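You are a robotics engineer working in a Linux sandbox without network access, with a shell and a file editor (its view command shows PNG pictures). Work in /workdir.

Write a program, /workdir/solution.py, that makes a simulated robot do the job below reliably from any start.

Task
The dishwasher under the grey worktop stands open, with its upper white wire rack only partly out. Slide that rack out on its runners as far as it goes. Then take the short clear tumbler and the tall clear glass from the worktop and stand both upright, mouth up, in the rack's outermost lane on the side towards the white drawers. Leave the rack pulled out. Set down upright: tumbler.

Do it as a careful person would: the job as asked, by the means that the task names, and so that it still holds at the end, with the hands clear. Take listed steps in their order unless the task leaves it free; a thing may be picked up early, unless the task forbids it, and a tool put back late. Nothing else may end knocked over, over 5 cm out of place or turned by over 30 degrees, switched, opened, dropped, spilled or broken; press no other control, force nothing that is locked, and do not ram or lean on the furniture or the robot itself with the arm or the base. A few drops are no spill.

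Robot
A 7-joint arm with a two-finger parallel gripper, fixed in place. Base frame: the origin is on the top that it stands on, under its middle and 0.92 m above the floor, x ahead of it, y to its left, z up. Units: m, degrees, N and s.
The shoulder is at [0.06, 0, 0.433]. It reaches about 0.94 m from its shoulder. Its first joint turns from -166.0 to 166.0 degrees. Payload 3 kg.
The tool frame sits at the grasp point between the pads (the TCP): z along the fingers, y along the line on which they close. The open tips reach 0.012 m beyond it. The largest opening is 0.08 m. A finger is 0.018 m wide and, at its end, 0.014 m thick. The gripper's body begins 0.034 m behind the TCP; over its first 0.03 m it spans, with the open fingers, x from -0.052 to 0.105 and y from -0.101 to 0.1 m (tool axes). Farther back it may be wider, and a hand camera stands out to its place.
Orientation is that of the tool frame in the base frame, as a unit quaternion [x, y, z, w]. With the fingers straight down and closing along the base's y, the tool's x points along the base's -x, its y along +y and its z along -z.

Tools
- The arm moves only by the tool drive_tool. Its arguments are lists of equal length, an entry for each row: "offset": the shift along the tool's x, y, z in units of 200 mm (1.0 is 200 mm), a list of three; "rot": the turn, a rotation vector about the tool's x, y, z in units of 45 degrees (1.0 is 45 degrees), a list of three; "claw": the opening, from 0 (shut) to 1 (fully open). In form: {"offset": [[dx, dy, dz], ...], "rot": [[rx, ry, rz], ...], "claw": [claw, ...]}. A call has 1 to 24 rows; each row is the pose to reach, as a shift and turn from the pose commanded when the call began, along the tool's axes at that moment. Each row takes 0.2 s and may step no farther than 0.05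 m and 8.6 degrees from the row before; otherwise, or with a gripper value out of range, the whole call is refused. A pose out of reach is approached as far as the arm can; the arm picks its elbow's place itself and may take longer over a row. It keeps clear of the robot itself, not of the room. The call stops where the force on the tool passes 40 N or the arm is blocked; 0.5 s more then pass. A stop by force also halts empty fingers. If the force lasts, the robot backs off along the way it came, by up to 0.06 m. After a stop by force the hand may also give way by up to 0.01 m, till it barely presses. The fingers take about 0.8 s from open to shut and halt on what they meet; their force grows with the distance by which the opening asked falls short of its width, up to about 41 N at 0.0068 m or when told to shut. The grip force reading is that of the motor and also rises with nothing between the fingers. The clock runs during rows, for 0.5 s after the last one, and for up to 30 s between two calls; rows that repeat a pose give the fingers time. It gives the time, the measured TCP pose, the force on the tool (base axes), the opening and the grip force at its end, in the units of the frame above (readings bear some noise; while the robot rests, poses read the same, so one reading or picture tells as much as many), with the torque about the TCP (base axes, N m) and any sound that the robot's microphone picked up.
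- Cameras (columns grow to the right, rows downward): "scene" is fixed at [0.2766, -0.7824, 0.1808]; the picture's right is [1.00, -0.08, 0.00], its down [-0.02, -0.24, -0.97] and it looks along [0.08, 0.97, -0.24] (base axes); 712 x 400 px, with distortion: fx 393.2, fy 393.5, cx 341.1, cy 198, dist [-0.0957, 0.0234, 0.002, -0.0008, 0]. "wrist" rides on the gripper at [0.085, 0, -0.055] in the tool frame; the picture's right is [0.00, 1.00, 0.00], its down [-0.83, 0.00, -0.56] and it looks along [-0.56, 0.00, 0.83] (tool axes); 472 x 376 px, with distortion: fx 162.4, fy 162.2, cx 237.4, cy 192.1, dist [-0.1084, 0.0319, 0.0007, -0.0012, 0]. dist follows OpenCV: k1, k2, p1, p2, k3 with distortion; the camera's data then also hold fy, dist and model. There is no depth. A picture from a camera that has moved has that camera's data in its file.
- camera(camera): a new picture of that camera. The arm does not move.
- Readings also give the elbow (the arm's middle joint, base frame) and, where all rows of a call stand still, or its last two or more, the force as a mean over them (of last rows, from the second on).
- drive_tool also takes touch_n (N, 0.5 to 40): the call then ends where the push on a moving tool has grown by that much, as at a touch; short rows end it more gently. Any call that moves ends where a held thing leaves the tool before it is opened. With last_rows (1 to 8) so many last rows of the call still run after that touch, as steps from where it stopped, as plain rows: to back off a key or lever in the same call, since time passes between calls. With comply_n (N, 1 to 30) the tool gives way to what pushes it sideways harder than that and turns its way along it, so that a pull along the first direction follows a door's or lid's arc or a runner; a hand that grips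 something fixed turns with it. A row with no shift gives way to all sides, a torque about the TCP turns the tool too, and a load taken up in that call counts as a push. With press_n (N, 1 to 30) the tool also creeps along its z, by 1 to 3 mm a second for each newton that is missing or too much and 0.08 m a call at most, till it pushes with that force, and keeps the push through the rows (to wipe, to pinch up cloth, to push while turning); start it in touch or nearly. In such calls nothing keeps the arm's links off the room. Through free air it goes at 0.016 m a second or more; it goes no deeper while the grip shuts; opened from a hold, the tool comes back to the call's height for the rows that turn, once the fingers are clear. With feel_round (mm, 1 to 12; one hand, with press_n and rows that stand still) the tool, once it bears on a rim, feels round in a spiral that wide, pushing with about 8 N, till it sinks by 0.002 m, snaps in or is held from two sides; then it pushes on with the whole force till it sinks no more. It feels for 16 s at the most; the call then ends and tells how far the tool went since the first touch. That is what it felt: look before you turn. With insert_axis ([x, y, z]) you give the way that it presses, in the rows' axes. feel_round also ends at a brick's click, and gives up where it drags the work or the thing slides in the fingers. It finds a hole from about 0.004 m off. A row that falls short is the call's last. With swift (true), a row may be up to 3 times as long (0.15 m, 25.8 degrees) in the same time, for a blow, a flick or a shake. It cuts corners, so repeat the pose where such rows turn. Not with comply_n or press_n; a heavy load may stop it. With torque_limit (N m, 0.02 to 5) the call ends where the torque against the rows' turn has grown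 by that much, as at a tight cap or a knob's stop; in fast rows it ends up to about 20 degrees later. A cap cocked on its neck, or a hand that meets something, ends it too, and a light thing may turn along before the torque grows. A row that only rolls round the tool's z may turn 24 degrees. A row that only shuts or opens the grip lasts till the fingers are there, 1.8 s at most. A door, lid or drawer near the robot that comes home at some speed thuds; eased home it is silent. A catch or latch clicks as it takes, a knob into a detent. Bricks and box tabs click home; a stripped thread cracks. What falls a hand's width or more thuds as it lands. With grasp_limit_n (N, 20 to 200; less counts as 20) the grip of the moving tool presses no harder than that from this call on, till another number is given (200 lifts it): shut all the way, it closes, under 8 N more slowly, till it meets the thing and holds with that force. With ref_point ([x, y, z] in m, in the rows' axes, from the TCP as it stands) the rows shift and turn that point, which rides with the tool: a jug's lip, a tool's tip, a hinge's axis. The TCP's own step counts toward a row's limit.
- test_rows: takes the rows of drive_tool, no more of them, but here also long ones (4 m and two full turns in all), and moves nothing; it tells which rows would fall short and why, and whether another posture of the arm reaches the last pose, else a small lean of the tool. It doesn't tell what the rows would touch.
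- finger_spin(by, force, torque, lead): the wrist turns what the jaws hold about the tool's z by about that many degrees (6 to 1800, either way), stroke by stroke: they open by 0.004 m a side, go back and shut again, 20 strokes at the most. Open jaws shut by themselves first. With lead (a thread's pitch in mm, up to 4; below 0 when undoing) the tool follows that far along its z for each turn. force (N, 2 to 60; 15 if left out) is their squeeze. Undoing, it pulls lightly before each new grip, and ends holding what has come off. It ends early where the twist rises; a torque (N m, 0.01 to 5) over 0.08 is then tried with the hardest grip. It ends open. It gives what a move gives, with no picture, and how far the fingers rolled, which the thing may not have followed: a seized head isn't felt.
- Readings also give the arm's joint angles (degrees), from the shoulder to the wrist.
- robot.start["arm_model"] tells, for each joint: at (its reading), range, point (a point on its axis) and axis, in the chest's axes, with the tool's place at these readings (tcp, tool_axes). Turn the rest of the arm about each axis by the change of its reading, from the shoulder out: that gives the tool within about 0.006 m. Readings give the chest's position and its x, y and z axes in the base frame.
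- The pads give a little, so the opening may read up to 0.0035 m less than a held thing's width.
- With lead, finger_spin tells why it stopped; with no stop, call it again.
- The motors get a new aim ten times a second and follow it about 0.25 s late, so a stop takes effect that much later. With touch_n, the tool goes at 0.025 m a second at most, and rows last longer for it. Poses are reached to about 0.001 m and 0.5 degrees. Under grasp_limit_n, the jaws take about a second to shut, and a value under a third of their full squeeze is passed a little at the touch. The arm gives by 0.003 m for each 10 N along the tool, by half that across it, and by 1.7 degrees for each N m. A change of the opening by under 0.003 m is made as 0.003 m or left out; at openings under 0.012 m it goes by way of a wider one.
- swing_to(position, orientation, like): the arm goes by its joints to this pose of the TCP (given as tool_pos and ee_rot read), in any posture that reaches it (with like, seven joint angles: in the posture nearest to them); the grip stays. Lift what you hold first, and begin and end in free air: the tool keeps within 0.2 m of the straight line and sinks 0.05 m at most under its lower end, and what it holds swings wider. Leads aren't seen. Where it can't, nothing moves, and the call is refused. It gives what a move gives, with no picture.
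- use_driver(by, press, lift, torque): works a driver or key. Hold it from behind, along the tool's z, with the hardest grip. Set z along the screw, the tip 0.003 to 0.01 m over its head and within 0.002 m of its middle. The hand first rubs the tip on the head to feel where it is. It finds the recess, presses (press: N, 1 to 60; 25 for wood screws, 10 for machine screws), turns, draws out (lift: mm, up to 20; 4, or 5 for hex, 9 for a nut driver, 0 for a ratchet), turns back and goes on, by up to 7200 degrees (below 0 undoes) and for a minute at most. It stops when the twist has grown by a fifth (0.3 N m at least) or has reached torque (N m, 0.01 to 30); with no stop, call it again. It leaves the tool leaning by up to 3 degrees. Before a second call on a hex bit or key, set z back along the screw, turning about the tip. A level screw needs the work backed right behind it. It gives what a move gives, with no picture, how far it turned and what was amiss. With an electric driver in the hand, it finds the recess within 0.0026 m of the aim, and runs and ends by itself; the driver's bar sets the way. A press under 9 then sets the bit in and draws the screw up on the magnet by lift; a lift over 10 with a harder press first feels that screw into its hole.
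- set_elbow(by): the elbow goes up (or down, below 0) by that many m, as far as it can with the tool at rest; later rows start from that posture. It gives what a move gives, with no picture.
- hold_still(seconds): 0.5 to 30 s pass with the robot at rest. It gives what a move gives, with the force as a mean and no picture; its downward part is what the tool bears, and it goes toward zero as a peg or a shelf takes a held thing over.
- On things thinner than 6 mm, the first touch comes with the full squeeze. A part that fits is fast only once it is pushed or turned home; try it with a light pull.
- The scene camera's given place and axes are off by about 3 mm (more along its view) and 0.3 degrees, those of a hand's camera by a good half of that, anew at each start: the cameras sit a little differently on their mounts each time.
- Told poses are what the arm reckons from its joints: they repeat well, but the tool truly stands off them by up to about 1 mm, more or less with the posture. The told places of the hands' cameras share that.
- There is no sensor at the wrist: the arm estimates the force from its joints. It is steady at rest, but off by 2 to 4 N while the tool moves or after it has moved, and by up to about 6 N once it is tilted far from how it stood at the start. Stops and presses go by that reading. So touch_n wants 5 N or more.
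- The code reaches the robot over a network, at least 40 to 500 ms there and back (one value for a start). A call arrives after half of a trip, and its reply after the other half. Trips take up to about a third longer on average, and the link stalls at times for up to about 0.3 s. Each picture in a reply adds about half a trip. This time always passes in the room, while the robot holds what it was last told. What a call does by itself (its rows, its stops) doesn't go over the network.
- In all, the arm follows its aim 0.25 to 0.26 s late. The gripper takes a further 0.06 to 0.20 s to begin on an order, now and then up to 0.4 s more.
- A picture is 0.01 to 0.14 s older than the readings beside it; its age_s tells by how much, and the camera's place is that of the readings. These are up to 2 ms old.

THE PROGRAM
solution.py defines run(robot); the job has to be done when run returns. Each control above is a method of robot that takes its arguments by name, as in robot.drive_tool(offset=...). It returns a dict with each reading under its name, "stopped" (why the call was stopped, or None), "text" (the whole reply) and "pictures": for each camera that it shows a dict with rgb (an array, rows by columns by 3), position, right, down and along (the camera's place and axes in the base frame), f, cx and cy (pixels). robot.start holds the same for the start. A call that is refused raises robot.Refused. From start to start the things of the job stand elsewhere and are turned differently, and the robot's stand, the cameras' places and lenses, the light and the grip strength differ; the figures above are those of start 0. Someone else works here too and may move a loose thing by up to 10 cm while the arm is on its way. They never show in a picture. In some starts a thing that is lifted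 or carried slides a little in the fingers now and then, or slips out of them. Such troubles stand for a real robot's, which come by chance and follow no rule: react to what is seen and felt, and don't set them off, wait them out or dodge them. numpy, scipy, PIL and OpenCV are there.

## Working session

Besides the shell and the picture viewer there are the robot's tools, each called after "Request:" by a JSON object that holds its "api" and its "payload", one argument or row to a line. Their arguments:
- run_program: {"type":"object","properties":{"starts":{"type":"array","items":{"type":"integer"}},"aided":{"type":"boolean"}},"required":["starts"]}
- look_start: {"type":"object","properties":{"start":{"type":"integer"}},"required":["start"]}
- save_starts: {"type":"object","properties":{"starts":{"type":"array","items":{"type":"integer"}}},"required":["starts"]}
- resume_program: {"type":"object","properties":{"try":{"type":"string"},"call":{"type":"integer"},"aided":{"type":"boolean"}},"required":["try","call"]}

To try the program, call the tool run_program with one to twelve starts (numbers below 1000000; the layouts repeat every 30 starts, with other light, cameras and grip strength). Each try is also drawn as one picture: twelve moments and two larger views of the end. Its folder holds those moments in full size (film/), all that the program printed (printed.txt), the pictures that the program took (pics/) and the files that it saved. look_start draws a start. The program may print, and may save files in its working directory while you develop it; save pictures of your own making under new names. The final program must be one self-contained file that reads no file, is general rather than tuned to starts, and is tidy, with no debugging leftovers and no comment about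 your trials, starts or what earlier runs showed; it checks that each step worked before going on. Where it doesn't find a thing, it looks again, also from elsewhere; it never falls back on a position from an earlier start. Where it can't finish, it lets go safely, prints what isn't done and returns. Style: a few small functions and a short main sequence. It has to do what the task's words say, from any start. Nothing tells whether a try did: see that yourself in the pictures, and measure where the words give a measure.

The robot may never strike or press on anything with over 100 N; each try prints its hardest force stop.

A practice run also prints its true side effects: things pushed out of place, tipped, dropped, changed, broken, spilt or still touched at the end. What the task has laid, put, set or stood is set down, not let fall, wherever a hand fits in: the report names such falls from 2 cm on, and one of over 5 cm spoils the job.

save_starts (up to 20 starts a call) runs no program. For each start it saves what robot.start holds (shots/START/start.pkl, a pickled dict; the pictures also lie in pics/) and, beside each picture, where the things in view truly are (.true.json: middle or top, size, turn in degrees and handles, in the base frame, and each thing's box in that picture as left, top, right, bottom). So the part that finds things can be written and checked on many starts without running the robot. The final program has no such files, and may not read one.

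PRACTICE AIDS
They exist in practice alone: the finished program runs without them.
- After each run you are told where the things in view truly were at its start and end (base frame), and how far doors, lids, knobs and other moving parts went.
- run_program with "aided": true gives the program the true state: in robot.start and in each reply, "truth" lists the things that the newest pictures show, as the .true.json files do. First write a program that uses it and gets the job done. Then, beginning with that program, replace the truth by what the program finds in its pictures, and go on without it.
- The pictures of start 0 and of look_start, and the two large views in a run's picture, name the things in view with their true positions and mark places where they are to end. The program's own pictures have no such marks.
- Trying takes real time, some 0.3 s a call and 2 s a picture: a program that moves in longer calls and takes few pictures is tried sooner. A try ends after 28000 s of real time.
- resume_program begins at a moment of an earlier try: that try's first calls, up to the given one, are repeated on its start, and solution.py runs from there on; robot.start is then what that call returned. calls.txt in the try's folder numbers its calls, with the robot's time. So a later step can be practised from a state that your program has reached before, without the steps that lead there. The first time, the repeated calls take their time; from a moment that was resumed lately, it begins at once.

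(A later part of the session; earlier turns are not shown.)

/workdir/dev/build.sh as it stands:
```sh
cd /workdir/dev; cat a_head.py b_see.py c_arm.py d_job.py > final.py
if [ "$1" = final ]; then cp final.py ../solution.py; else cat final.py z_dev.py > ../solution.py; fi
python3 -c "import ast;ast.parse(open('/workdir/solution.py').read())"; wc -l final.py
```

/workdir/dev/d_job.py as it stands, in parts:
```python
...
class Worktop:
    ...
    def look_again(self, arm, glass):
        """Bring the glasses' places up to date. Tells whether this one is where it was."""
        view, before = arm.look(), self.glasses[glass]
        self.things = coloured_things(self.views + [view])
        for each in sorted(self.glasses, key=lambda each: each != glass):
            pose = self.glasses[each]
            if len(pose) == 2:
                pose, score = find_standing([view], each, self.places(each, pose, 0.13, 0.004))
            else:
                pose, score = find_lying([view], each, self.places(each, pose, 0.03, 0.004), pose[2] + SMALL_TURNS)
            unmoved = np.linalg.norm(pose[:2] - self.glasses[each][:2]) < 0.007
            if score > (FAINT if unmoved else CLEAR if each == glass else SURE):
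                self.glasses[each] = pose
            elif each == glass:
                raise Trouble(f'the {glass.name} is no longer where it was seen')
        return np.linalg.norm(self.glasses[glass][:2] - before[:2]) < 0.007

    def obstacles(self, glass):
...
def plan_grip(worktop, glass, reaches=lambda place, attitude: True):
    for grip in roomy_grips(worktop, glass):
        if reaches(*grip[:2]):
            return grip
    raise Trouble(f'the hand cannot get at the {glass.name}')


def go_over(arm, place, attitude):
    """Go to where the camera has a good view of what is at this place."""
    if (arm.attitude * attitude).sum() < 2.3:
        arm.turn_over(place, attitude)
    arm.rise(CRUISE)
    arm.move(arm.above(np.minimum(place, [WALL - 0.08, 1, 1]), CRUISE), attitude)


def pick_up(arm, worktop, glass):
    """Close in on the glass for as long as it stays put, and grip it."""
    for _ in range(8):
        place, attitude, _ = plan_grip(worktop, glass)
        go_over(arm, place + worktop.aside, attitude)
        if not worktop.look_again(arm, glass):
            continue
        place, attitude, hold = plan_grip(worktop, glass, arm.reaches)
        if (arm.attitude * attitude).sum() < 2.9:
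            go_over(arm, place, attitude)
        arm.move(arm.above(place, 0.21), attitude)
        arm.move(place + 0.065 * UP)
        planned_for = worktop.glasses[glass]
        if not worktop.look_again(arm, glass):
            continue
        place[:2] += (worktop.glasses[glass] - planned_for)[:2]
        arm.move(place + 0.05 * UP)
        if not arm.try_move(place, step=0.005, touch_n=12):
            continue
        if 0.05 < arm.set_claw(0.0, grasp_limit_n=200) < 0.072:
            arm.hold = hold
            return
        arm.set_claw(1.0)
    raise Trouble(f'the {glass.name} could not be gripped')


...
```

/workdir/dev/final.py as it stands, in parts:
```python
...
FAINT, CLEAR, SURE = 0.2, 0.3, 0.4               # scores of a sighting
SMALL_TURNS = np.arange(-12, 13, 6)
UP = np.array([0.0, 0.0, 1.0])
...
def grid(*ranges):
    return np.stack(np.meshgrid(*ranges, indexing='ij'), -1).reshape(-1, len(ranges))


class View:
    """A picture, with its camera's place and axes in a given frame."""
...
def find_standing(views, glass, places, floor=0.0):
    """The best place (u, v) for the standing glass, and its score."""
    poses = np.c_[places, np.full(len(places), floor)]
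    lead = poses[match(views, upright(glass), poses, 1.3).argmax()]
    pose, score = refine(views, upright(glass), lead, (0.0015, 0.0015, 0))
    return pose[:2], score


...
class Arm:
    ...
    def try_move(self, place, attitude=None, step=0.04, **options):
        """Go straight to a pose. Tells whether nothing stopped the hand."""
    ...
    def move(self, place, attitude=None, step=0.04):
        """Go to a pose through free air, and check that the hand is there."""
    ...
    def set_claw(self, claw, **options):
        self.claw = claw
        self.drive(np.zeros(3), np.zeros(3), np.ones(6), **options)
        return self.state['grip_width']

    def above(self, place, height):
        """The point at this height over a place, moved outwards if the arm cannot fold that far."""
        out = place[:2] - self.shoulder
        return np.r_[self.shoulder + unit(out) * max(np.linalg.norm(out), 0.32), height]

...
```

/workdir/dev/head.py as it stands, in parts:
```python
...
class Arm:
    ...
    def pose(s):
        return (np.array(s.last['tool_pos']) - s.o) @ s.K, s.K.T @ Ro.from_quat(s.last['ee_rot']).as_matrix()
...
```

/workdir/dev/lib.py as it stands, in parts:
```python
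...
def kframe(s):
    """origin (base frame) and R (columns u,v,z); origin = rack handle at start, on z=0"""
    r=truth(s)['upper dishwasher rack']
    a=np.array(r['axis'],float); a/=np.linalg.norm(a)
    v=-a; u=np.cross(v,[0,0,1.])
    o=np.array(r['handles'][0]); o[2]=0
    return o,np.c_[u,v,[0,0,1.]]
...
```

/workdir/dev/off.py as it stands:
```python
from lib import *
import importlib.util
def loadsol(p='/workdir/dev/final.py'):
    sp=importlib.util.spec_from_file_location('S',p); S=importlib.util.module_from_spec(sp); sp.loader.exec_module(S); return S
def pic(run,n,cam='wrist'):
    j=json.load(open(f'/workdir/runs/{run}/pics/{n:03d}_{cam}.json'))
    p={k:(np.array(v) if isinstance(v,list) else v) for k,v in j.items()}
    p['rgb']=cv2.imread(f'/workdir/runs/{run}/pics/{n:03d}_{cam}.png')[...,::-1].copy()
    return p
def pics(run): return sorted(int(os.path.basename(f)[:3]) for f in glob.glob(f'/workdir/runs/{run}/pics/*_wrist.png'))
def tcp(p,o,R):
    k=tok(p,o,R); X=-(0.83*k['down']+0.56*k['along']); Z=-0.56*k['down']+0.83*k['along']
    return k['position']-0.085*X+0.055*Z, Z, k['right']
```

View /workdir/pics/f143.png

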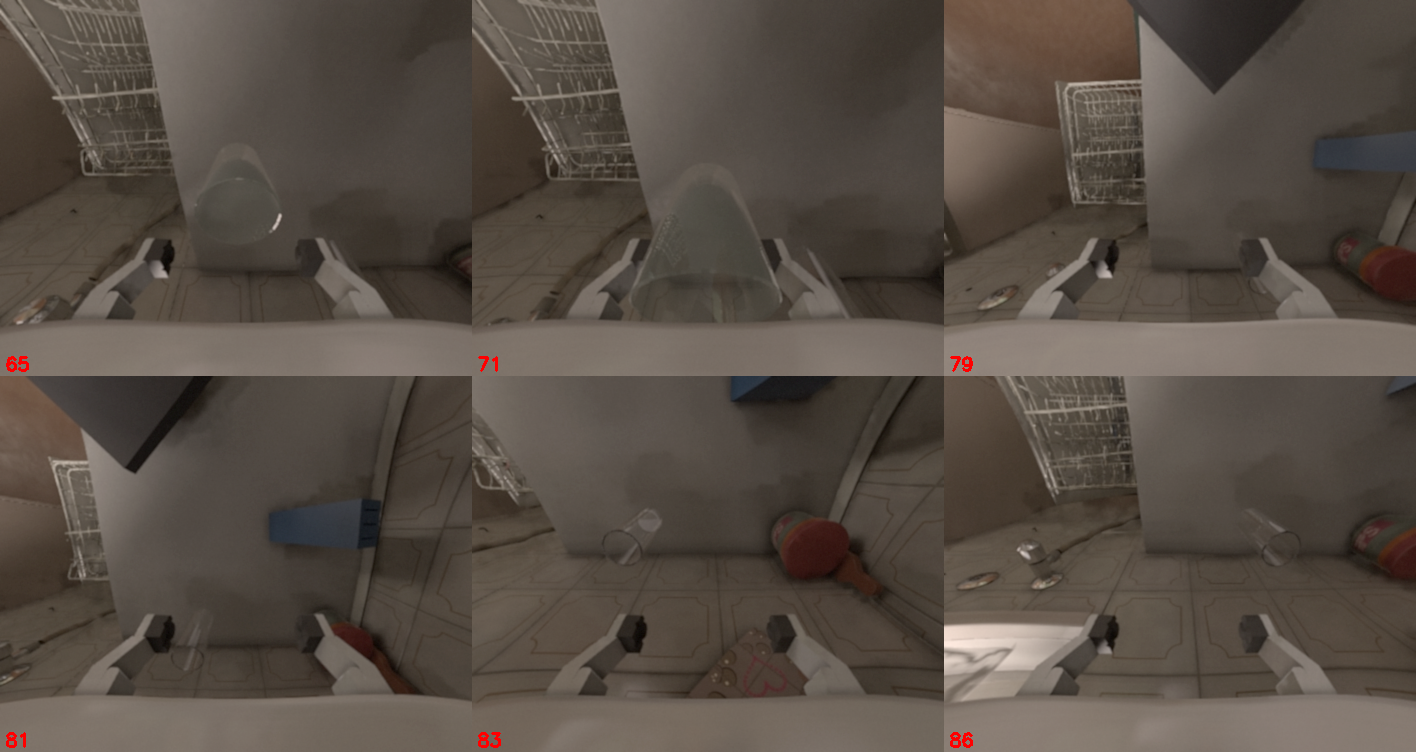

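```bash
cd /workdir; cat > solution.py <<'EOF'
import numpy as np
def run(robot):
    s = robot.start
    print('joints', s['joint angles'], 'pos', s['tool_pos'], 'elbow', s['elbow'], s['grip_width'])
    p = np.array(s['tool_pos']); b = np.degrees(np.arctan2(p[1], p[0] - 0.06))
    try:
        r = robot.swing_to(position=p.tolist(), orientation=list(map(float, s['ee_rot'])), like=[b, 15, 0, 130, 0, 35, b])
        print('swung', r['joint angles'])
    except robot.Refused as e:
        print('refused:', e)
    for k in range(3):
        try:
            r = robot.set_elbow(by=0.3)
            print('elbow', r['time_s'], r['joint angles'], r['tool_pos'], r['elbow'], r['stopped'], r['grip_width'], r['text'][:150])
        except robot.Refused as e:
            print('refused:', e)
EOF
sed -n 70,75p runs/023_start151/calls.txt
```

```text
70 96.3 s camera
71 97.5 s drive_tool
72 97.7 s camera
73 99.6 s drive_tool
74 100.7 s drive_tool
75 102.7 s drive_tool
```

Request:
{"api": "resume_program", "payload": {
  "try": "023_start151",
  "call": 73,
  "aided": false
}}

```text
start 151: the program ran to its end; ended at 103 s after 4 calls; force stops 0; side effects: own tumbler is still touched; picture: runs/026_start151/film.png
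truly, at the start (base frame, m): upper dishwasher rack middle [0.442, 0.028, -0.32], slid to 0.18 (shut 0.0, open 0.44); plain tumbler middle [0.315, -0.048, 0.05], turned 152.0 degrees; tall glass middle [0.64, 0.27, 0.075], turned -82.0 degrees; dishwasher water valve middle [0.728, -0.303, 0.109], turned to 180.0 degrees (shut 0.0, open 180.0)
truly, at the end (base frame, m): upper dishwasher rack middle [0.442, -0.232, -0.32], slid to 0.44 (shut 0.0, open 0.44); plain tumbler middle [0.392, -0.371, 0.035], turned 151.0 degrees; upper rack glass lane top [0.252, -0.23, -0.346], turned 0.0 degrees; tall glass middle [0.64, 0.27, 0.075], turned -82.0 degrees
truly, parts that move: upper dishwasher rack slides from 0 (shut) to 440 (open) mm: 180 at the start, 180 to 440 on the way, 440 at the end; dishwasher water valve turns from 0 (shut) to 180 (open) degrees: 180 at the start, 180 to 180 on the way, 180 at the end; upper spray arm turns from 0 (shut) to 360 (open) degrees: 0 at the start, 0 to 0 on the way, -0 at the end; detergent flap turns from 0 (shut) to 100 (open) degrees: -0 at the start, -0 to -0 on the way, -0 at the end; dishwasher door turns from 0 (shut) to 88 (open) degrees: 49 at the start, 49 to 49 on the way, 49 at the end; bottle pull-out drawer slides from 0 (shut) to 420 (open) mm: 0 at the start, 0 to 0 on the way, 0 at the end; pedal bin lid turns from 0 (shut) to 75 (open) degrees: -0 at the start, -0 to -0 on the way, -0 at the end
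joints [-158.4, -75.9, 118.7, 124.0, 94.0, 58.4, -100.2] pos [0.3917, -0.3717, 0.0592] elbow [0.381, 0.049, 0.4721] 0.0641
refused: it found no way there; nothing moved
elbow 100.9 [-163.4, -67.8, 123.9, 124.0, 88.3, 50.2, -100.3] [0.3916, -0.3713, 0.0593] [0.377, 0.0232, 0.5101] None 0.0641 time_s: 100.9
tool_pos: [0.3916, -0.3713, 0.0593]
ee_rot: [-0.003, 1.0, -0.001, 0.0]
wrist_force: [1.1, 0.6, -1.0]
wrist_torque: [0.02, 0.03, -0.06]
g
elbow 102.0 [-163.4, -67.9, 123.9, 124.0, 88.3, 50.2, -100.3] [0.3916, -0.3713, 0.0593] [0.377, 0.0232, 0.5101] None 0.0641 time_s: 102.0
tool_pos: [0.3916, -0.3713, 0.0593]
ee_rot: [-0.003, 1.0, -0.001, 0.001]
wrist_force: [1.1, 0.5, -1.0]
wrist_torque: [0.02, 0.03, -0.05]
elbow 103.0 [-163.4, -67.9, 123.9, 124.0, 88.3, 50.2, -100.3] [0.3916, -0.3713, 0.0593] [0.377, 0.0232, 0.5101] None 0.0641 time_s: 103.0
tool_pos: [0.3916, -0.3713, 0.0593]
ee_rot: [-0.003, 1.0, -0.001, 0.001]
wrist_force: [1.0, 0.5, -0.9]
wrist_torque: [0.02, 0.03, -0.05]
```

```bash
cd /workdir/dev; sh build.sh final; cat > avg.py <<'EOF'
from off import *
S=loadsol()
rows=[]
for d in sorted(glob.glob('/workdir/runs/01[679]_*')+glob.glob('/workdir/runs/020_*')):
    if not os.path.exists(d+'/log.pkl'): continue
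    L=pickle.load(open(d+'/log.pkl','rb'))
    for a,b,c in zip(L,L[1:],L[2:]):
        if not (a['tag'].startswith('look_again') and b['tag'].startswith('look_again') and b['pose'][0][2]<0.2 and not c['tag'].startswith('look_again')): continue
        def tr(e): return {t['name']:((np.array(t['centre'])-e['o'])@e['K']) for t in e['truth'] or [] if ('tumbler' in t['name'] or 'tall glass' in t['name']) and 'centre' in t and 'goal' not in t['name']}
        G=tr(b)
        if not G: continue
        name=min(G,key=lambda k:np.linalg.norm(G[k][:2]-b['pose'][0][:2])); T=G[name]
        if T[2]<0.045 or name not in tr(a) or np.linalg.norm(tr(a)[name]-T)>0.002: continue
        g=S.TUMBLER if 'tumb' in name else S.TALL
        pl=T[:2]+S.grid(*[np.arange(-0.03,0.03,0.004)]*2)+0.001
        V=[S.View(e['pic'],True,e['o'],e['K']) for e in (a,b)]
        e1,e2=[S.find_standing([v],g,pl)[0]-T[:2] for v in V]
        rows.append([np.linalg.norm(x)*1e3 for x in (e1,e2,(e1+e2)/2,e1-e2)])
X=np.array(rows); print(len(X),'hover close mean diff'); print(np.percentile(X,[50,90,100],axis=0).round(1))
o,R=kframe(140); T=(np.array([0.156,0.531,0])-o)@R
for n in (117,123,127,130,137,143,148,162,177,182):
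    V=S.View(pic('025_start140',n),True,o,R); pl=T[:2]+S.grid(*[np.arange(-0.03,0.03,0.004)]*2)
    p,s=S.find_standing([V],S.TALL,pl); print(n,((p-T[:2])*1e3).round(1),round(s,2),end='; ')
EOF
python3 avg.py
```

```text
874 final.py
64 hover close mean diff
[[2.8 2.7 2.5 1.7]
 [4.6 4.5 4.5 3. ]
 [5.7 6.5 5.9 5.5]]
117 [-0.1 -5. ] 0.57; 123 [-5.1  1.6] 0.58; 127 [-1.6 -7.9] 0.61; 130 [-2.  -8.1] 0.59; 137 [-4.9  1.8] 0.61; 143 [-1.1 -7.3] 0.59; 148 [-5.4  3.3] 0.56; 162 [-0.5  2.6] 0.57; 177 [-3.9 -2.1] 0.57; 182 [-2.7  2.4] 0.62; 
```

```bash
cd /workdir/dev; python3 - <<'EOF'
p='d_job.py'; s=open(p).read()
s=s.replace('''        """Bring the glasses' places up to date. Tells whether this one is where it was."""''','''        """Bring the glasses' places up to date. Gives the shift of this one's."""''')
s=s.replace("unmoved = np.linalg.norm(pose[:2] - self.glasses[each][:2]) < 0.007","unmoved = np.linalg.norm(pose[:2] - self.glasses[each][:2]) < SAME_PLACE")
s=s.replace("        return np.linalg.norm(self.glasses[glass][:2] - before[:2]) < 0.007\n","        return np.r_[self.glasses[glass][:2] - before[:2], 0]\n")
old=s[s.index('def pick_up('):s.index("        if 0.05 < arm.set_claw(0.0, grasp_limit_n=200)")]
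new='''def close_in(arm, worktop, glass, place):
    """Centre the hand just over the glass. Gives the place for the grip, or None if the glass was moved."""
    arm.move(arm.above(place, 0.21))
    for _ in range(3):
        arm.move(place + 0.065 * UP)
        shift = worktop.look_again(arm, glass)
        place = place + shift
        if np.linalg.norm(shift) < SAME_PLACE:
            return place
        if np.linalg.norm(shift) > MOVED:
            break
    return None


def pick_up(arm, worktop, glass):
    """Close in on the glass for as long as it stays put, and grip it."""
    for _ in range(8):
        place, attitude, _ = plan_grip(worktop, glass)
        go_over(arm, place + worktop.aside, attitude)
        if np.linalg.norm(worktop.look_again(arm, glass)) > MOVED:
            continue
        place, attitude, hold = plan_grip(worktop, glass, arm.reaches)
        if (arm.attitude * attitude).sum() < 2.9:
            go_over(arm, place, attitude)
        place = close_in(arm, worktop, glass, place, attitude)
        if place is None:
            continue
        arm.move(place + 0.05 * UP)
        if not arm.try_move(place, step=0.005, touch_n=12):
            continue
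'''.replace("def close_in(arm, worktop, glass, place):","def close_in(arm, worktop, glass, place, attitude):").replace("arm.move(arm.above(place, 0.21))","arm.move(arm.above(place, 0.21), attitude)")
s=s.replace(old,new)
open(p,'w').write(s)
p='a_head.py'; s=open(p).read()
s=s.replace("SMALL_TURNS =","SAME_PLACE, MOVED = 0.007, 0.015                 # distances between two sightings of a glass\nSMALL_TURNS =")
open(p,'w').write(s)
EOF
sh build.sh final; awk 'length>120' final.py; diff final_v3.py final.py; cp final.py final_v4.py; cmp final.py ../solution.py && echo same
```

```text
886 final.py
25a26
> SAME_PLACE, MOVED = 0.007, 0.015                 # distances between two sightings of a glass
555c556
<         """Bring the glasses' places up to date. Tells whether this one is where it was."""
---
>         """Bring the glasses' places up to date. Gives the shift of this one's."""
564c565
<             unmoved = np.linalg.norm(pose[:2] - self.glasses[each][:2]) < 0.007
---
>             unmoved = np.linalg.norm(pose[:2] - self.glasses[each][:2]) < SAME_PLACE
569c570
<         return np.linalg.norm(self.glasses[glass][:2] - before[:2]) < 0.007
---
>         return np.r_[self.glasses[glass][:2] - before[:2], 0]
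640a642,655
> def close_in(arm, worktop, glass, place, attitude):
>     """Centre the hand just over the glass. Gives the place for the grip, or None if the glass was moved."""
>     arm.move(arm.above(place, 0.21), attitude)
>     for _ in range(3):
>         arm.move(place + 0.065 * UP)
>         shift = worktop.look_again(arm, glass)
>         place = place + shift
>         if np.linalg.norm(shift) < SAME_PLACE:
>             return place
>         if np.linalg.norm(shift) > MOVED:
>             break
>     return None
> 
> 
646c661
<         if not worktop.look_again(arm, glass):
---
>         if np.linalg.norm(worktop.look_again(arm, glass)) > MOVED:
651,654c666,667
<         arm.move(arm.above(place, 0.21), attitude)
<         arm.move(place + 0.065 * UP)
<         planned_for = worktop.glasses[glass]
<         if not worktop.look_again(arm, glass):
---
>         place = close_in(arm, worktop, glass, place, attitude)
>         if place is None:
656d668
<         place[:2] += (worktop.glasses[glass] - planned_for)[:2]
same
```

Request:
{"api": "run_program", "payload": {
  "starts": [170,173,161,162,166,171,153,157,174,179,165,177],
  "aided": false
}}

```text
start 170: the program ran to its end; ended at 248 s after 150 calls; force stops 0; side effects: none; picture: runs/027_start170/film.png
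truly, at the start (base frame, m): upper dishwasher rack middle [0.292, 0.332, -0.32], slid to 0.18 (shut 0.0, open 0.44); plain tumbler middle [0.197, 0.388, 0.05], turned -48.0 degrees; upper rack glass lane top [0.157, 0.199, -0.346], turned 45.0 degrees; tall glass middle [0.156, 0.531, 0.075], turned 66.0 degrees; dishwasher water valve middle [0.729, 0.301, 0.109], turned to 180.0 degrees (shut 0.0, open 180.0)
truly, at the end (base frame, m): upper dishwasher rack middle [0.476, 0.148, -0.32], slid to 0.44 (shut 0.0, open 0.44); plain tumbler middle [0.396, -0.036, -0.296], turned -48.0 degrees; upper rack glass lane top [0.341, 0.015, -0.346], turned 45.0 degrees; tall glass middle [0.447, -0.087, -0.271], turned 58.0 degrees; dishwasher water valve middle [0.729, 0.301, 0.109], turned to 180.0 degrees (shut 0.0, open 180.0)
truly, parts that move: upper dishwasher rack slides from 0 (shut) to 440 (open) mm: 180 at the start, 180 to 440 on the way, 440 at the end; dishwasher water valve turns from 0 (shut) to 180 (open) degrees: 180 at the start, 180 to 180 on the way, 180 at the end; upper spray arm turns from 0 (shut) to 360 (open) degrees: 0 at the start, 0 to 0 on the way, -0 at the end; detergent flap turns from 0 (shut) to 100 (open) degrees: -0 at the start, -0 to -0 on the way, -0 at the end; dishwasher door turns from 0 (shut) to 88 (open) degrees: 49 at the start, 49 to 49 on the way, 49 at the end; bottle pull-out drawer slides from 0 (shut) to 420 (open) mm: 0 at the start, 0 to 0 on the way, 0 at the end
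Trying again: the tall glass slipped out of the fingers.
Done.

start 173: the program ran to its end; ended at 278 s after 167 calls; force stops 0; side effects: none; picture: runs/027_start173/film.png
truly, at the start (base frame, m): upper dishwasher rack middle [0.222, 0.261, -0.32], slid to 0.18 (shut 0.0, open 0.44); plain tumbler middle [0.327, 0.298, 0.05], turned 84.0 degrees; upper rack glass lane top [0.086, 0.129, -0.346], turned 45.0 degrees; tall glass middle [0.324, 0.536, 0.075], turned 161.0 degrees; dishwasher water valve middle [0.659, 0.23, 0.109], turned to 180.0 degrees (shut 0.0, open 180.0)
truly, at the end (base frame, m): upper dishwasher rack middle [0.405, 0.077, -0.32], slid to 0.44 (shut 0.0, open 0.44); plain tumbler middle [0.324, -0.106, -0.296], turned 81.0 degrees; upper rack glass lane top [0.27, -0.055, -0.346], turned 45.0 degrees; tall glass middle [0.373, -0.158, -0.271], turned 161.0 degrees; dishwasher water valve middle [0.659, 0.23, 0.109], turned to 180.0 degrees (shut 0.0, open 180.0)
truly, parts that move: upper dishwasher rack slides from 0 (shut) to 440 (open) mm: 180 at the start, 179.9 to 440 on the way, 440 at the end; dishwasher water valve turns from 0 (shut) to 180 (open) degrees: 180 at the start, 180 to 180 on the way, 180 at the end; upper spray arm turns from 0 (shut) to 360 (open) degrees: 0 at the start, 0 to 0 on the way, 0 at the end; detergent flap turns from 0 (shut) to 100 (open) degrees: -0 at the start, -0 to -0 on the way, -0 at the end; dishwasher door turns from 0 (shut) to 88 (open) degrees: 49 at the start, 49 to 49 on the way, 49 at the end; bottle pull-out drawer slides from 0 (shut) to 420 (open) mm: 0 at the start, 0 to 0 on the way, 0 at the end
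Trying again: the tumbler slipped out of the fingers.
Trying again: the tall glass slipped out of the fingers.
Done.

start 161: the program ran to its end; ended at 243 s after 129 calls; force stops 0; side effects: none; picture: runs/027_start161/film.png
truly, at the start (base frame, m): upper dishwasher rack middle [0.342, 0.028, -0.32], slid to 0.18 (shut 0.0, open 0.44); plain tumbler middle [0.558, 0.241, 0.05], turned 44.0 degrees; tall glass middle [0.327, 0.21, 0.075], turned -161.0 degrees; dishwasher water valve middle [0.628, -0.303, 0.109], turned to 180.0 degrees (shut 0.0, open 180.0)
truly, at the end (base frame, m): upper dishwasher rack middle [0.342, -0.232, -0.32], slid to 0.44 (shut 0.0, open 0.44); plain tumbler middle [0.154, -0.303, -0.296], turned 43.0 degrees; upper rack glass lane top [0.152, -0.23, -0.346], turned 0.0 degrees; tall glass middle [0.157, -0.375, -0.271], turned -160.0 degrees; dishwasher water valve middle [0.628, -0.303, 0.109], turned to 180.0 degrees (shut 0.0, open 180.0)
truly, parts that move: upper dishwasher rack slides from 0 (shut) to 440 (open) mm: 180 at the start, 180 to 440 on the way, 440 at the end; dishwasher water valve turns from 0 (shut) to 180 (open) degrees: 180 at the start, 180 to 180 on the way, 180 at the end; upper spray arm turns from 0 (shut) to 360 (open) degrees: 0 at the start, 0 to 0 on the way, -0 at the end; detergent flap turns from 0 (shut) to 100 (open) degrees: -0 at the start, -0 to -0 on the way, -0 at the end; dishwasher door turns from 0 (shut) to 88 (open) degrees: 49 at the start, 49 to 49 on the way, 49 at the end; bottle pull-out drawer slides from 0 (shut) to 420 (open) mm: 0 at the start, 0 to 0 on the way, 0 at the end
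Done.

start 162: the program ran to its end; ended at 225 s after 134 calls; force stops 0; side effects: none; picture: runs/027_start162/film.png
truly, at the start (base frame, m): upper dishwasher rack middle [0.442, 0.028, -0.32], slid to 0.18 (shut 0.0, open 0.44); plain tumbler middle [0.556, 0.272, 0.05], turned -3.0 degrees; tall glass middle [0.68, 0.263, 0.075], turned -76.0 degrees; dishwasher water valve middle [0.728, -0.303, 0.109], turned to 180.0 degrees (shut 0.0, open 180.0)
truly, at the end (base frame, m): upper dishwasher rack middle [0.442, -0.232, -0.32], slid to 0.44 (shut 0.0, open 0.44); plain tumbler middle [0.255, -0.303, -0.296], turned 16.0 degrees; upper rack glass lane top [0.252, -0.23, -0.346], turned 0.0 degrees; tall glass middle [0.256, -0.375, -0.271], turned -76.0 degrees; dishwasher water valve middle [0.728, -0.303, 0.109], turned to 180.0 degrees (shut 0.0, open 180.0)
truly, parts that move: upper dishwasher rack slides from 0 (shut) to 440 (open) mm: 180 at the start, 179.8 to 440 on the way, 440 at the end; dishwasher water valve turns from 0 (shut) to 180 (open) degrees: 180 at the start, 180 to 180 on the way, 180 at the end; upper spray arm turns from 0 (shut) to 360 (open) degrees: 0 at the start, 0 to 0 on the way, -0 at the end; detergent flap turns from 0 (shut) to 100 (open) degrees: -0 at the start, -0 to -0 on the way, -0 at the end; dishwasher door turns from 0 (shut) to 88 (open) degrees: 49 at the start, 49 to 49 on the way, 49 at the end; bottle pull-out drawer slides from 0 (shut) to 420 (open) mm: 0 at the start, 0 to 0 on the way, 0 at the end
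Done.

start 166: the program ran to its end; ended at 202 s after 125 calls; force stops 0; side effects: none; picture: runs/027_start166/film.png
truly, at the start (base frame, m): upper dishwasher rack middle [-0.028, 0.442, -0.32], slid to 0.18 (shut 0.0, open 0.44); plain tumbler middle [-0.107, 0.401, 0.05], turned -178.0 degrees; upper rack glass lane top [-0.03, 0.252, -0.346], turned 90.0 degrees; tall glass middle [-0.014, 0.408, 0.075], turned 75.0 degrees
truly, at the end (base frame, m): upper dishwasher rack middle [0.232, 0.442, -0.32], slid to 0.44 (shut 0.0, open 0.44); plain tumbler middle [0.303, 0.254, -0.296], turned 136.0 degrees; upper rack glass lane top [0.23, 0.252, -0.346], turned 90.0 degrees; tall glass middle [0.377, 0.255, -0.271], turned 75.0 degrees; dishwasher water valve middle [0.303, 0.729, 0.109], turned to 180.0 degrees (shut 0.0, open 180.0)
truly, parts that move: upper dishwasher rack slides from 0 (shut) to 440 (open) mm: 180 at the start, 180 to 440 on the way, 440 at the end; dishwasher water valve turns from 0 (shut) to 180 (open) degrees: 180 at the start, 180 to 180 on the way, 180 at the end; upper spray arm turns from 0 (shut) to 360 (open) degrees: 0 at the start, 0 to 0 on the way, 0 at the end; detergent flap turns from 0 (shut) to 100 (open) degrees: -0 at the start, -0 to -0 on the way, -0 at the end; dishwasher door turns from 0 (shut) to 88 (open) degrees: 49 at the start, 49 to 49 on the way, 49 at the end; bottle pull-out drawer slides from 0 (shut) to 420 (open) mm: 0 at the start, 0 to 0 on the way, 0 at the end
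Done.

start 171: the program ran to its end; ended at 204 s after 129 calls; force stops 0; side effects: none; picture: runs/027_start171/film.png
truly, at the start (base frame, m): upper dishwasher rack middle [0.292, 0.332, -0.32], slid to 0.18 (shut 0.0, open 0.44); plain tumbler middle [0.202, 0.618, 0.05], turned -179.0 degrees; upper rack glass lane top [0.157, 0.199, -0.346], turned 45.0 degrees; tall glass middle [0.255, 0.748, 0.075], turned 102.0 degrees; dishwasher water valve middle [0.729, 0.301, 0.109], turned to 180.0 degrees (shut 0.0, open 180.0)
truly, at the end (base frame, m): upper dishwasher rack middle [0.476, 0.148, -0.32], slid to 0.44 (shut 0.0, open 0.44); plain tumbler middle [0.393, -0.035, -0.296], turned -165.0 degrees; upper rack glass lane top [0.341, 0.015, -0.346], turned 45.0 degrees; tall glass middle [0.447, -0.084, -0.271], turned 71.0 degrees; dishwasher water valve middle [0.729, 0.301, 0.109], turned to 180.0 degrees (shut 0.0, open 180.0)
truly, parts that move: upper dishwasher rack slides from 0 (shut) to 440 (open) mm: 180 at the start, 180 to 440 on the way, 440 at the end; dishwasher water valve turns from 0 (shut) to 180 (open) degrees: 180 at the start, 180 to 180 on the way, 180 at the end; upper spray arm turns from 0 (shut) to 360 (open) degrees: 0 at the start, 0 to 0 on the way, -0 at the end; detergent flap turns from 0 (shut) to 100 (open) degrees: -0 at the start, -0 to -0 on the way, -0 at the end; dishwasher door turns from 0 (shut) to 88 (open) degrees: 49 at the start, 49 to 49 on the way, 49 at the end; bottle pull-out drawer slides from 0 (shut) to 420 (open) mm: 0 at the start, 0 to 0 on the way, 0 at the end
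Done.

start 153: the program ran to its end; ended at 215 s after 124 calls; force stops 0; side effects: none; picture: runs/027_start153/film.png
truly, at the start (base frame, m): upper dishwasher rack middle [0.442, 0.028, -0.32], slid to 0.18 (shut 0.0, open 0.44); plain tumbler middle [0.525, 0.25, 0.05], turned 81.0 degrees; upper rack glass lane top [0.252, 0.03, -0.346], turned 0.0 degrees; tall glass middle [0.702, 0.044, 0.075], turned 175.0 degrees
truly, at the end (base frame, m): upper dishwasher rack middle [0.442, -0.232, -0.32], slid to 0.44 (shut 0.0, open 0.44); plain tumbler middle [0.253, -0.304, -0.296], turned -10.0 degrees; upper rack glass lane top [0.252, -0.23, -0.346], turned 0.0 degrees; tall glass middle [0.252, -0.376, -0.271], turned 176.0 degrees; dishwasher water valve middle [0.728, -0.303, 0.109], turned to 180.0 degrees (shut 0.0, open 180.0)
truly, parts that move: upper dishwasher rack slides from 0 (shut) to 440 (open) mm: 180 at the start, 180 to 440 on the way, 440 at the end; dishwasher water valve turns from 0 (shut) to 180 (open) degrees: 180 at the start, 180 to 180 on the way, 180 at the end; upper spray arm turns from 0 (shut) to 360 (open) degrees: 0 at the start, 0 to 0 on the way, 0 at the end; detergent flap turns from 0 (shut) to 100 (open) degrees: -0 at the start, -0 to -0 on the way, -0 at the end; dishwasher door turns from 0 (shut) to 88 (open) degrees: 49 at the start, 49 to 49 on the way, 49 at the end; bottle pull-out drawer slides from 0 (shut) to 420 (open) mm: 0 at the start, 0 to 0 on the way, 0 at the end
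Done.

start 157: the program ran to its end; ended at 196 s after 124 calls; force stops 0; side effects: none; picture: runs/027_start157/film.png
truly, at the start (base frame, m): upper dishwasher rack middle [0.292, 0.332, -0.32], slid to 0.18 (shut 0.0, open 0.44); plain tumbler middle [0.092, 0.371, 0.05], turned 62.0 degrees; upper rack glass lane top [0.157, 0.199, -0.346], turned 45.0 degrees; tall glass middle [0.267, 0.414, 0.075], turned 111.0 degrees; dishwasher water valve middle [0.729, 0.301, 0.109], turned to 180.0 degrees (shut 0.0, open 180.0)
truly, at the end (base frame, m): upper dishwasher rack middle [0.476, 0.148, -0.32], slid to 0.44 (shut 0.0, open 0.44); plain tumbler middle [0.393, -0.037, -0.296], turned 62.0 degrees; upper rack glass lane top [0.341, 0.015, -0.346], turned 45.0 degrees; tall glass middle [0.446, -0.083, -0.271], turned 111.0 degrees; dishwasher water valve middle [0.729, 0.301, 0.109], turned to 180.0 degrees (shut 0.0, open 180.0)
truly, parts that move: upper dishwasher rack slides from 0 (shut) to 440 (open) mm: 180 at the start, 180 to 440 on the way, 440 at the end; dishwasher water valve turns from 0 (shut) to 180 (open) degrees: 180 at the start, 180 to 180 on the way, 180 at the end; upper spray arm turns from 0 (shut) to 360 (open) degrees: 0 at the start, 0 to 0 on the way, 0 at the end; detergent flap turns from 0 (shut) to 100 (open) degrees: -0 at the start, -0 to -0 on the way, -0 at the end; dishwasher door turns from 0 (shut) to 88 (open) degrees: 49 at the start, 49 to 49 on the way, 49 at the end; bottle pull-out drawer slides from 0 (shut) to 420 (open) mm: 0 at the start, 0 to 0 on the way, 0 at the end
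Done.

start 174: the program ran to its end; ended at 208 s after 126 calls; force stops 0; side effects: none; picture: runs/027_start174/film.png
truly, at the start (base frame, m): upper dishwasher rack middle [0.342, 0.028, -0.32], slid to 0.18 (shut 0.0, open 0.44); plain tumbler middle [0.368, 0.16, 0.05], turned 83.0 degrees; upper rack glass lane top [0.152, 0.03, -0.346], turned 0.0 degrees; tall glass middle [0.505, 0.119, 0.075], turned -89.0 degrees
truly, at the end (base frame, m): upper dishwasher rack middle [0.342, -0.232, -0.32], slid to 0.44 (shut 0.0, open 0.44); plain tumbler middle [0.154, -0.304, -0.296], turned 83.0 degrees; upper rack glass lane top [0.152, -0.23, -0.346], turned 0.0 degrees; tall glass middle [0.154, -0.375, -0.271], turned -89.0 degrees; dishwasher water valve middle [0.628, -0.303, 0.109], turned to 180.0 degrees (shut 0.0, open 180.0)
truly, parts that move: upper dishwasher rack slides from 0 (shut) to 440 (open) mm: 180 at the start, 180 to 440 on the way, 440 at the end; dishwasher water valve turns from 0 (shut) to 180 (open) degrees: 180 at the start, 180 to 180 on the way, 180 at the end; upper spray arm turns from 0 (shut) to 360 (open) degrees: 0 at the start, 0 to 0 on the way, 0 at the end; detergent flap turns from 0 (shut) to 100 (open) degrees: -0 at the start, -0 to -0 on the way, -0 at the end; dishwasher door turns from 0 (shut) to 88 (open) degrees: 49 at the start, 49 to 49 on the way, 49 at the end; bottle pull-out drawer slides from 0 (shut) to 420 (open) mm: 0 at the start, 0 to 0 on the way, 0 at the end
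Done.

start 179: the program ran to its end; ended at 247 s after 126 calls; force stops 0; side effects: none; picture: runs/027_start179/film.png
truly, at the start (base frame, m): upper dishwasher rack middle [0.392, 0.028, -0.32], slid to 0.18 (shut 0.0, open 0.44); plain tumbler middle [0.652, 0.008, 0.05], turned -49.0 degrees; upper rack glass lane top [0.202, 0.03, -0.346], turned 0.0 degrees; tall glass middle [0.719, 0.292, 0.075], turned -74.0 degrees; dishwasher water valve middle [0.678, -0.303, 0.109], turned to 180.0 degrees (shut 0.0, open 180.0)
truly, at the end (base frame, m): upper dishwasher rack middle [0.392, -0.232, -0.32], slid to 0.44 (shut 0.0, open 0.44); plain tumbler middle [0.205, -0.301, -0.296], turned -50.0 degrees; upper rack glass lane top [0.202, -0.23, -0.346], turned 0.0 degrees; tall glass middle [0.204, -0.375, -0.271], turned -74.0 degrees; dishwasher water valve middle [0.678, -0.303, 0.109], turned to 180.0 degrees (shut 0.0, open 180.0)
truly, parts that move: upper dishwasher rack slides from 0 (shut) to 440 (open) mm: 180 at the start, 180 to 440 on the way, 440 at the end; dishwasher water valve turns from 0 (shut) to 180 (open) degrees: 180 at the start, 180 to 180 on the way, 180 at the end; upper spray arm turns from 0 (shut) to 360 (open) degrees: 0 at the start, 0 to 0 on the way, -0 at the end; detergent flap turns from 0 (shut) to 100 (open) degrees: -0 at the start, -0 to -0 on the way, -0 at the end; dishwasher door turns from 0 (shut) to 88 (open) degrees: 49 at the start, 49 to 49 on the way, 49 at the end; bottle pull-out drawer slides from 0 (shut) to 420 (open) mm: 0 at the start, 0 to 0 on the way, 0 at the end
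Done.

start 165: the program ran to its end; ended at 233 s after 131 calls; force stops 0; side effects: none; picture: runs/027_start165/film.png
truly, at the start (base frame, m): upper dishwasher rack middle [0.292, 0.332, -0.32], slid to 0.18 (shut 0.0, open 0.44); plain tumbler middle [0.345, 0.266, 0.05], turned -159.0 degrees; upper rack glass lane top [0.157, 0.199, -0.346], turned 45.0 degrees; tall glass middle [0.513, 0.451, 0.075], turned 131.0 degrees; blue slotted block middle [0.19, 0.605, 0.093], turned 48.0 degrees; pink pot holder pad middle [0.305, 0.806, 0.375], its own corners [[0.216, 0.91, 0.376], [0.307, 0.801, 0.239], [0.405, 0.719, 0.373], [0.305, 0.808, 0.516]], 10% lying open
truly, at the end (base frame, m): upper dishwasher rack middle [0.476, 0.148, -0.32], slid to 0.44 (shut 0.0, open 0.44); plain tumbler middle [0.396, -0.037, -0.296], turned -159.0 degrees; upper rack glass lane top [0.341, 0.015, -0.346], turned 45.0 degrees; tall glass middle [0.446, -0.087, -0.271], turned 131.0 degrees; dishwasher water valve middle [0.729, 0.301, 0.109], turned to 180.0 degrees (shut 0.0, open 180.0)
truly, parts that move: upper dishwasher rack slides from 0 (shut) to 440 (open) mm: 180 at the start, 180 to 440 on the way, 440 at the end; dishwasher water valve turns from 0 (shut) to 180 (open) degrees: 180 at the start, 180 to 180 on the way, 180 at the end; upper spray arm turns from 0 (shut) to 360 (open) degrees: 0 at the start, 0 to 0 on the way, -0 at the end; detergent flap turns from 0 (shut) to 100 (open) degrees: -0 at the start, -0 to -0 on the way, -0 at the end; dishwasher door turns from 0 (shut) to 88 (open) degrees: 49 at the start, 49 to 49 on the way, 49 at the end; bottle pull-out drawer slides from 0 (shut) to 420 (open) mm: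 0 at the start, 0 to 0 on the way, 0 at the end
Done.

start 177: the program ran to its end; ended at 193 s after 127 calls; force stops 0; side effects: none; picture: runs/027_start177/film.png
truly, at the start (base frame, m): upper dishwasher rack middle [0.292, 0.332, -0.32], slid to 0.18 (shut 0.0, open 0.44); plain tumbler middle [0.306, 0.551, 0.05], turned 129.0 degrees; upper rack glass lane top [0.157, 0.199, -0.346], turned 45.0 degrees; tall glass middle [-0.009, 0.37, 0.075], turned 18.0 degrees; blue slotted block middle [0.006, 0.561, 0.093], turned 48.0 degrees
truly, at the end (base frame, m): upper dishwasher rack middle [0.476, 0.148, -0.32], slid to 0.44 (shut 0.0, open 0.44); plain tumbler middle [0.394, -0.035, -0.296], turned 129.0 degrees; upper rack glass lane top [0.341, 0.015, -0.346], turned 45.0 degrees; tall glass middle [0.445, -0.086, -0.271], turned 19.0 degrees; dishwasher water valve middle [0.729, 0.301, 0.109], turned to 180.0 degrees (shut 0.0, open 180.0)
truly, parts that move: upper dishwasher rack slides from 0 (shut) to 440 (open) mm: 180 at the start, 179.7 to 440 on the way, 440 at the end; dishwasher water valve turns from 0 (shut) to 180 (open) degrees: 180 at the start, 180 to 180 on the way, 180 at the end; upper spray arm turns from 0 (shut) to 360 (open) degrees: 0 at the start, 0 to 0 on the way, 0 at the end; detergent flap turns from 0 (shut) to 100 (open) degrees: -0 at the start, -0 to -0 on the way, -0 at the end; dishwasher door turns from 0 (shut) to 88 (open) degrees: 49 at the start, 49 to 49 on the way, 49 at the end; bottle pull-out drawer slides from 0 (shut) to 420 (open) mm: 0 at the start, 0 to 0 on the way, 0 at the end
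Done.
```

```bash
cd /workdir; cmp solution.py dev/final_v4.py && cmp solution.py runs/027_start177/solution.py && echo "final file = the one tried"; grep -n "open(\|pickle\|truth\|import " solution.py; grep -l slipped runs/02[23457]_*/printed.txt | wc -l; grep -l "Not done" runs/02[23457]_*/printed.txt; ls -d runs/02[23457]_* | wc -l; python3 -c "
import cv2;i=cv2.imread('runs/027_start173/film.png');cv2.imwrite('pics/end173.png',i[600:])"
```

```text
final file = the one tried
6:from collections import namedtuple
7:from contextlib import suppress
9:import cv2
10:import numpy as np
11:from scipy.spatial.transform import Rotation
9
runs/022_start121/printed.txt
runs/025_start143/printed.txt
60
```

View /workdir/pics/end173.png

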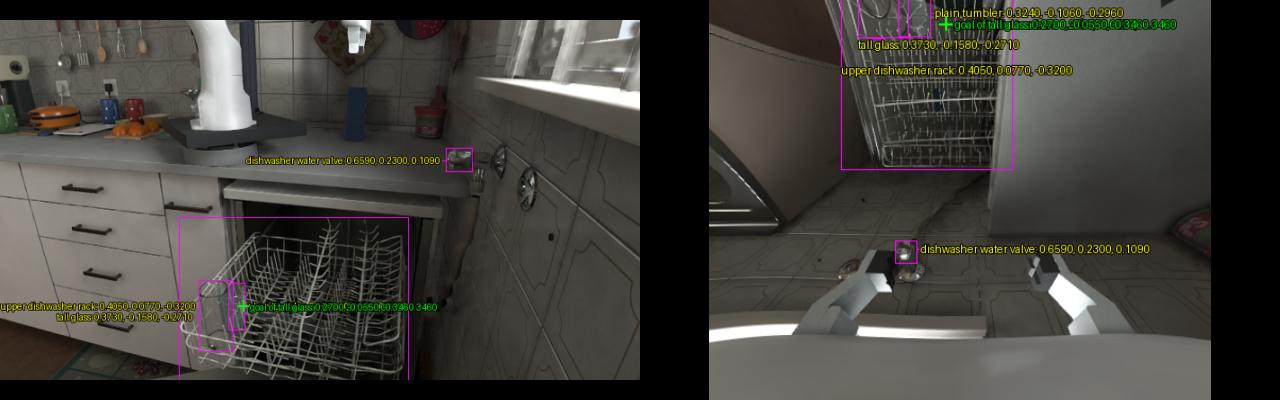

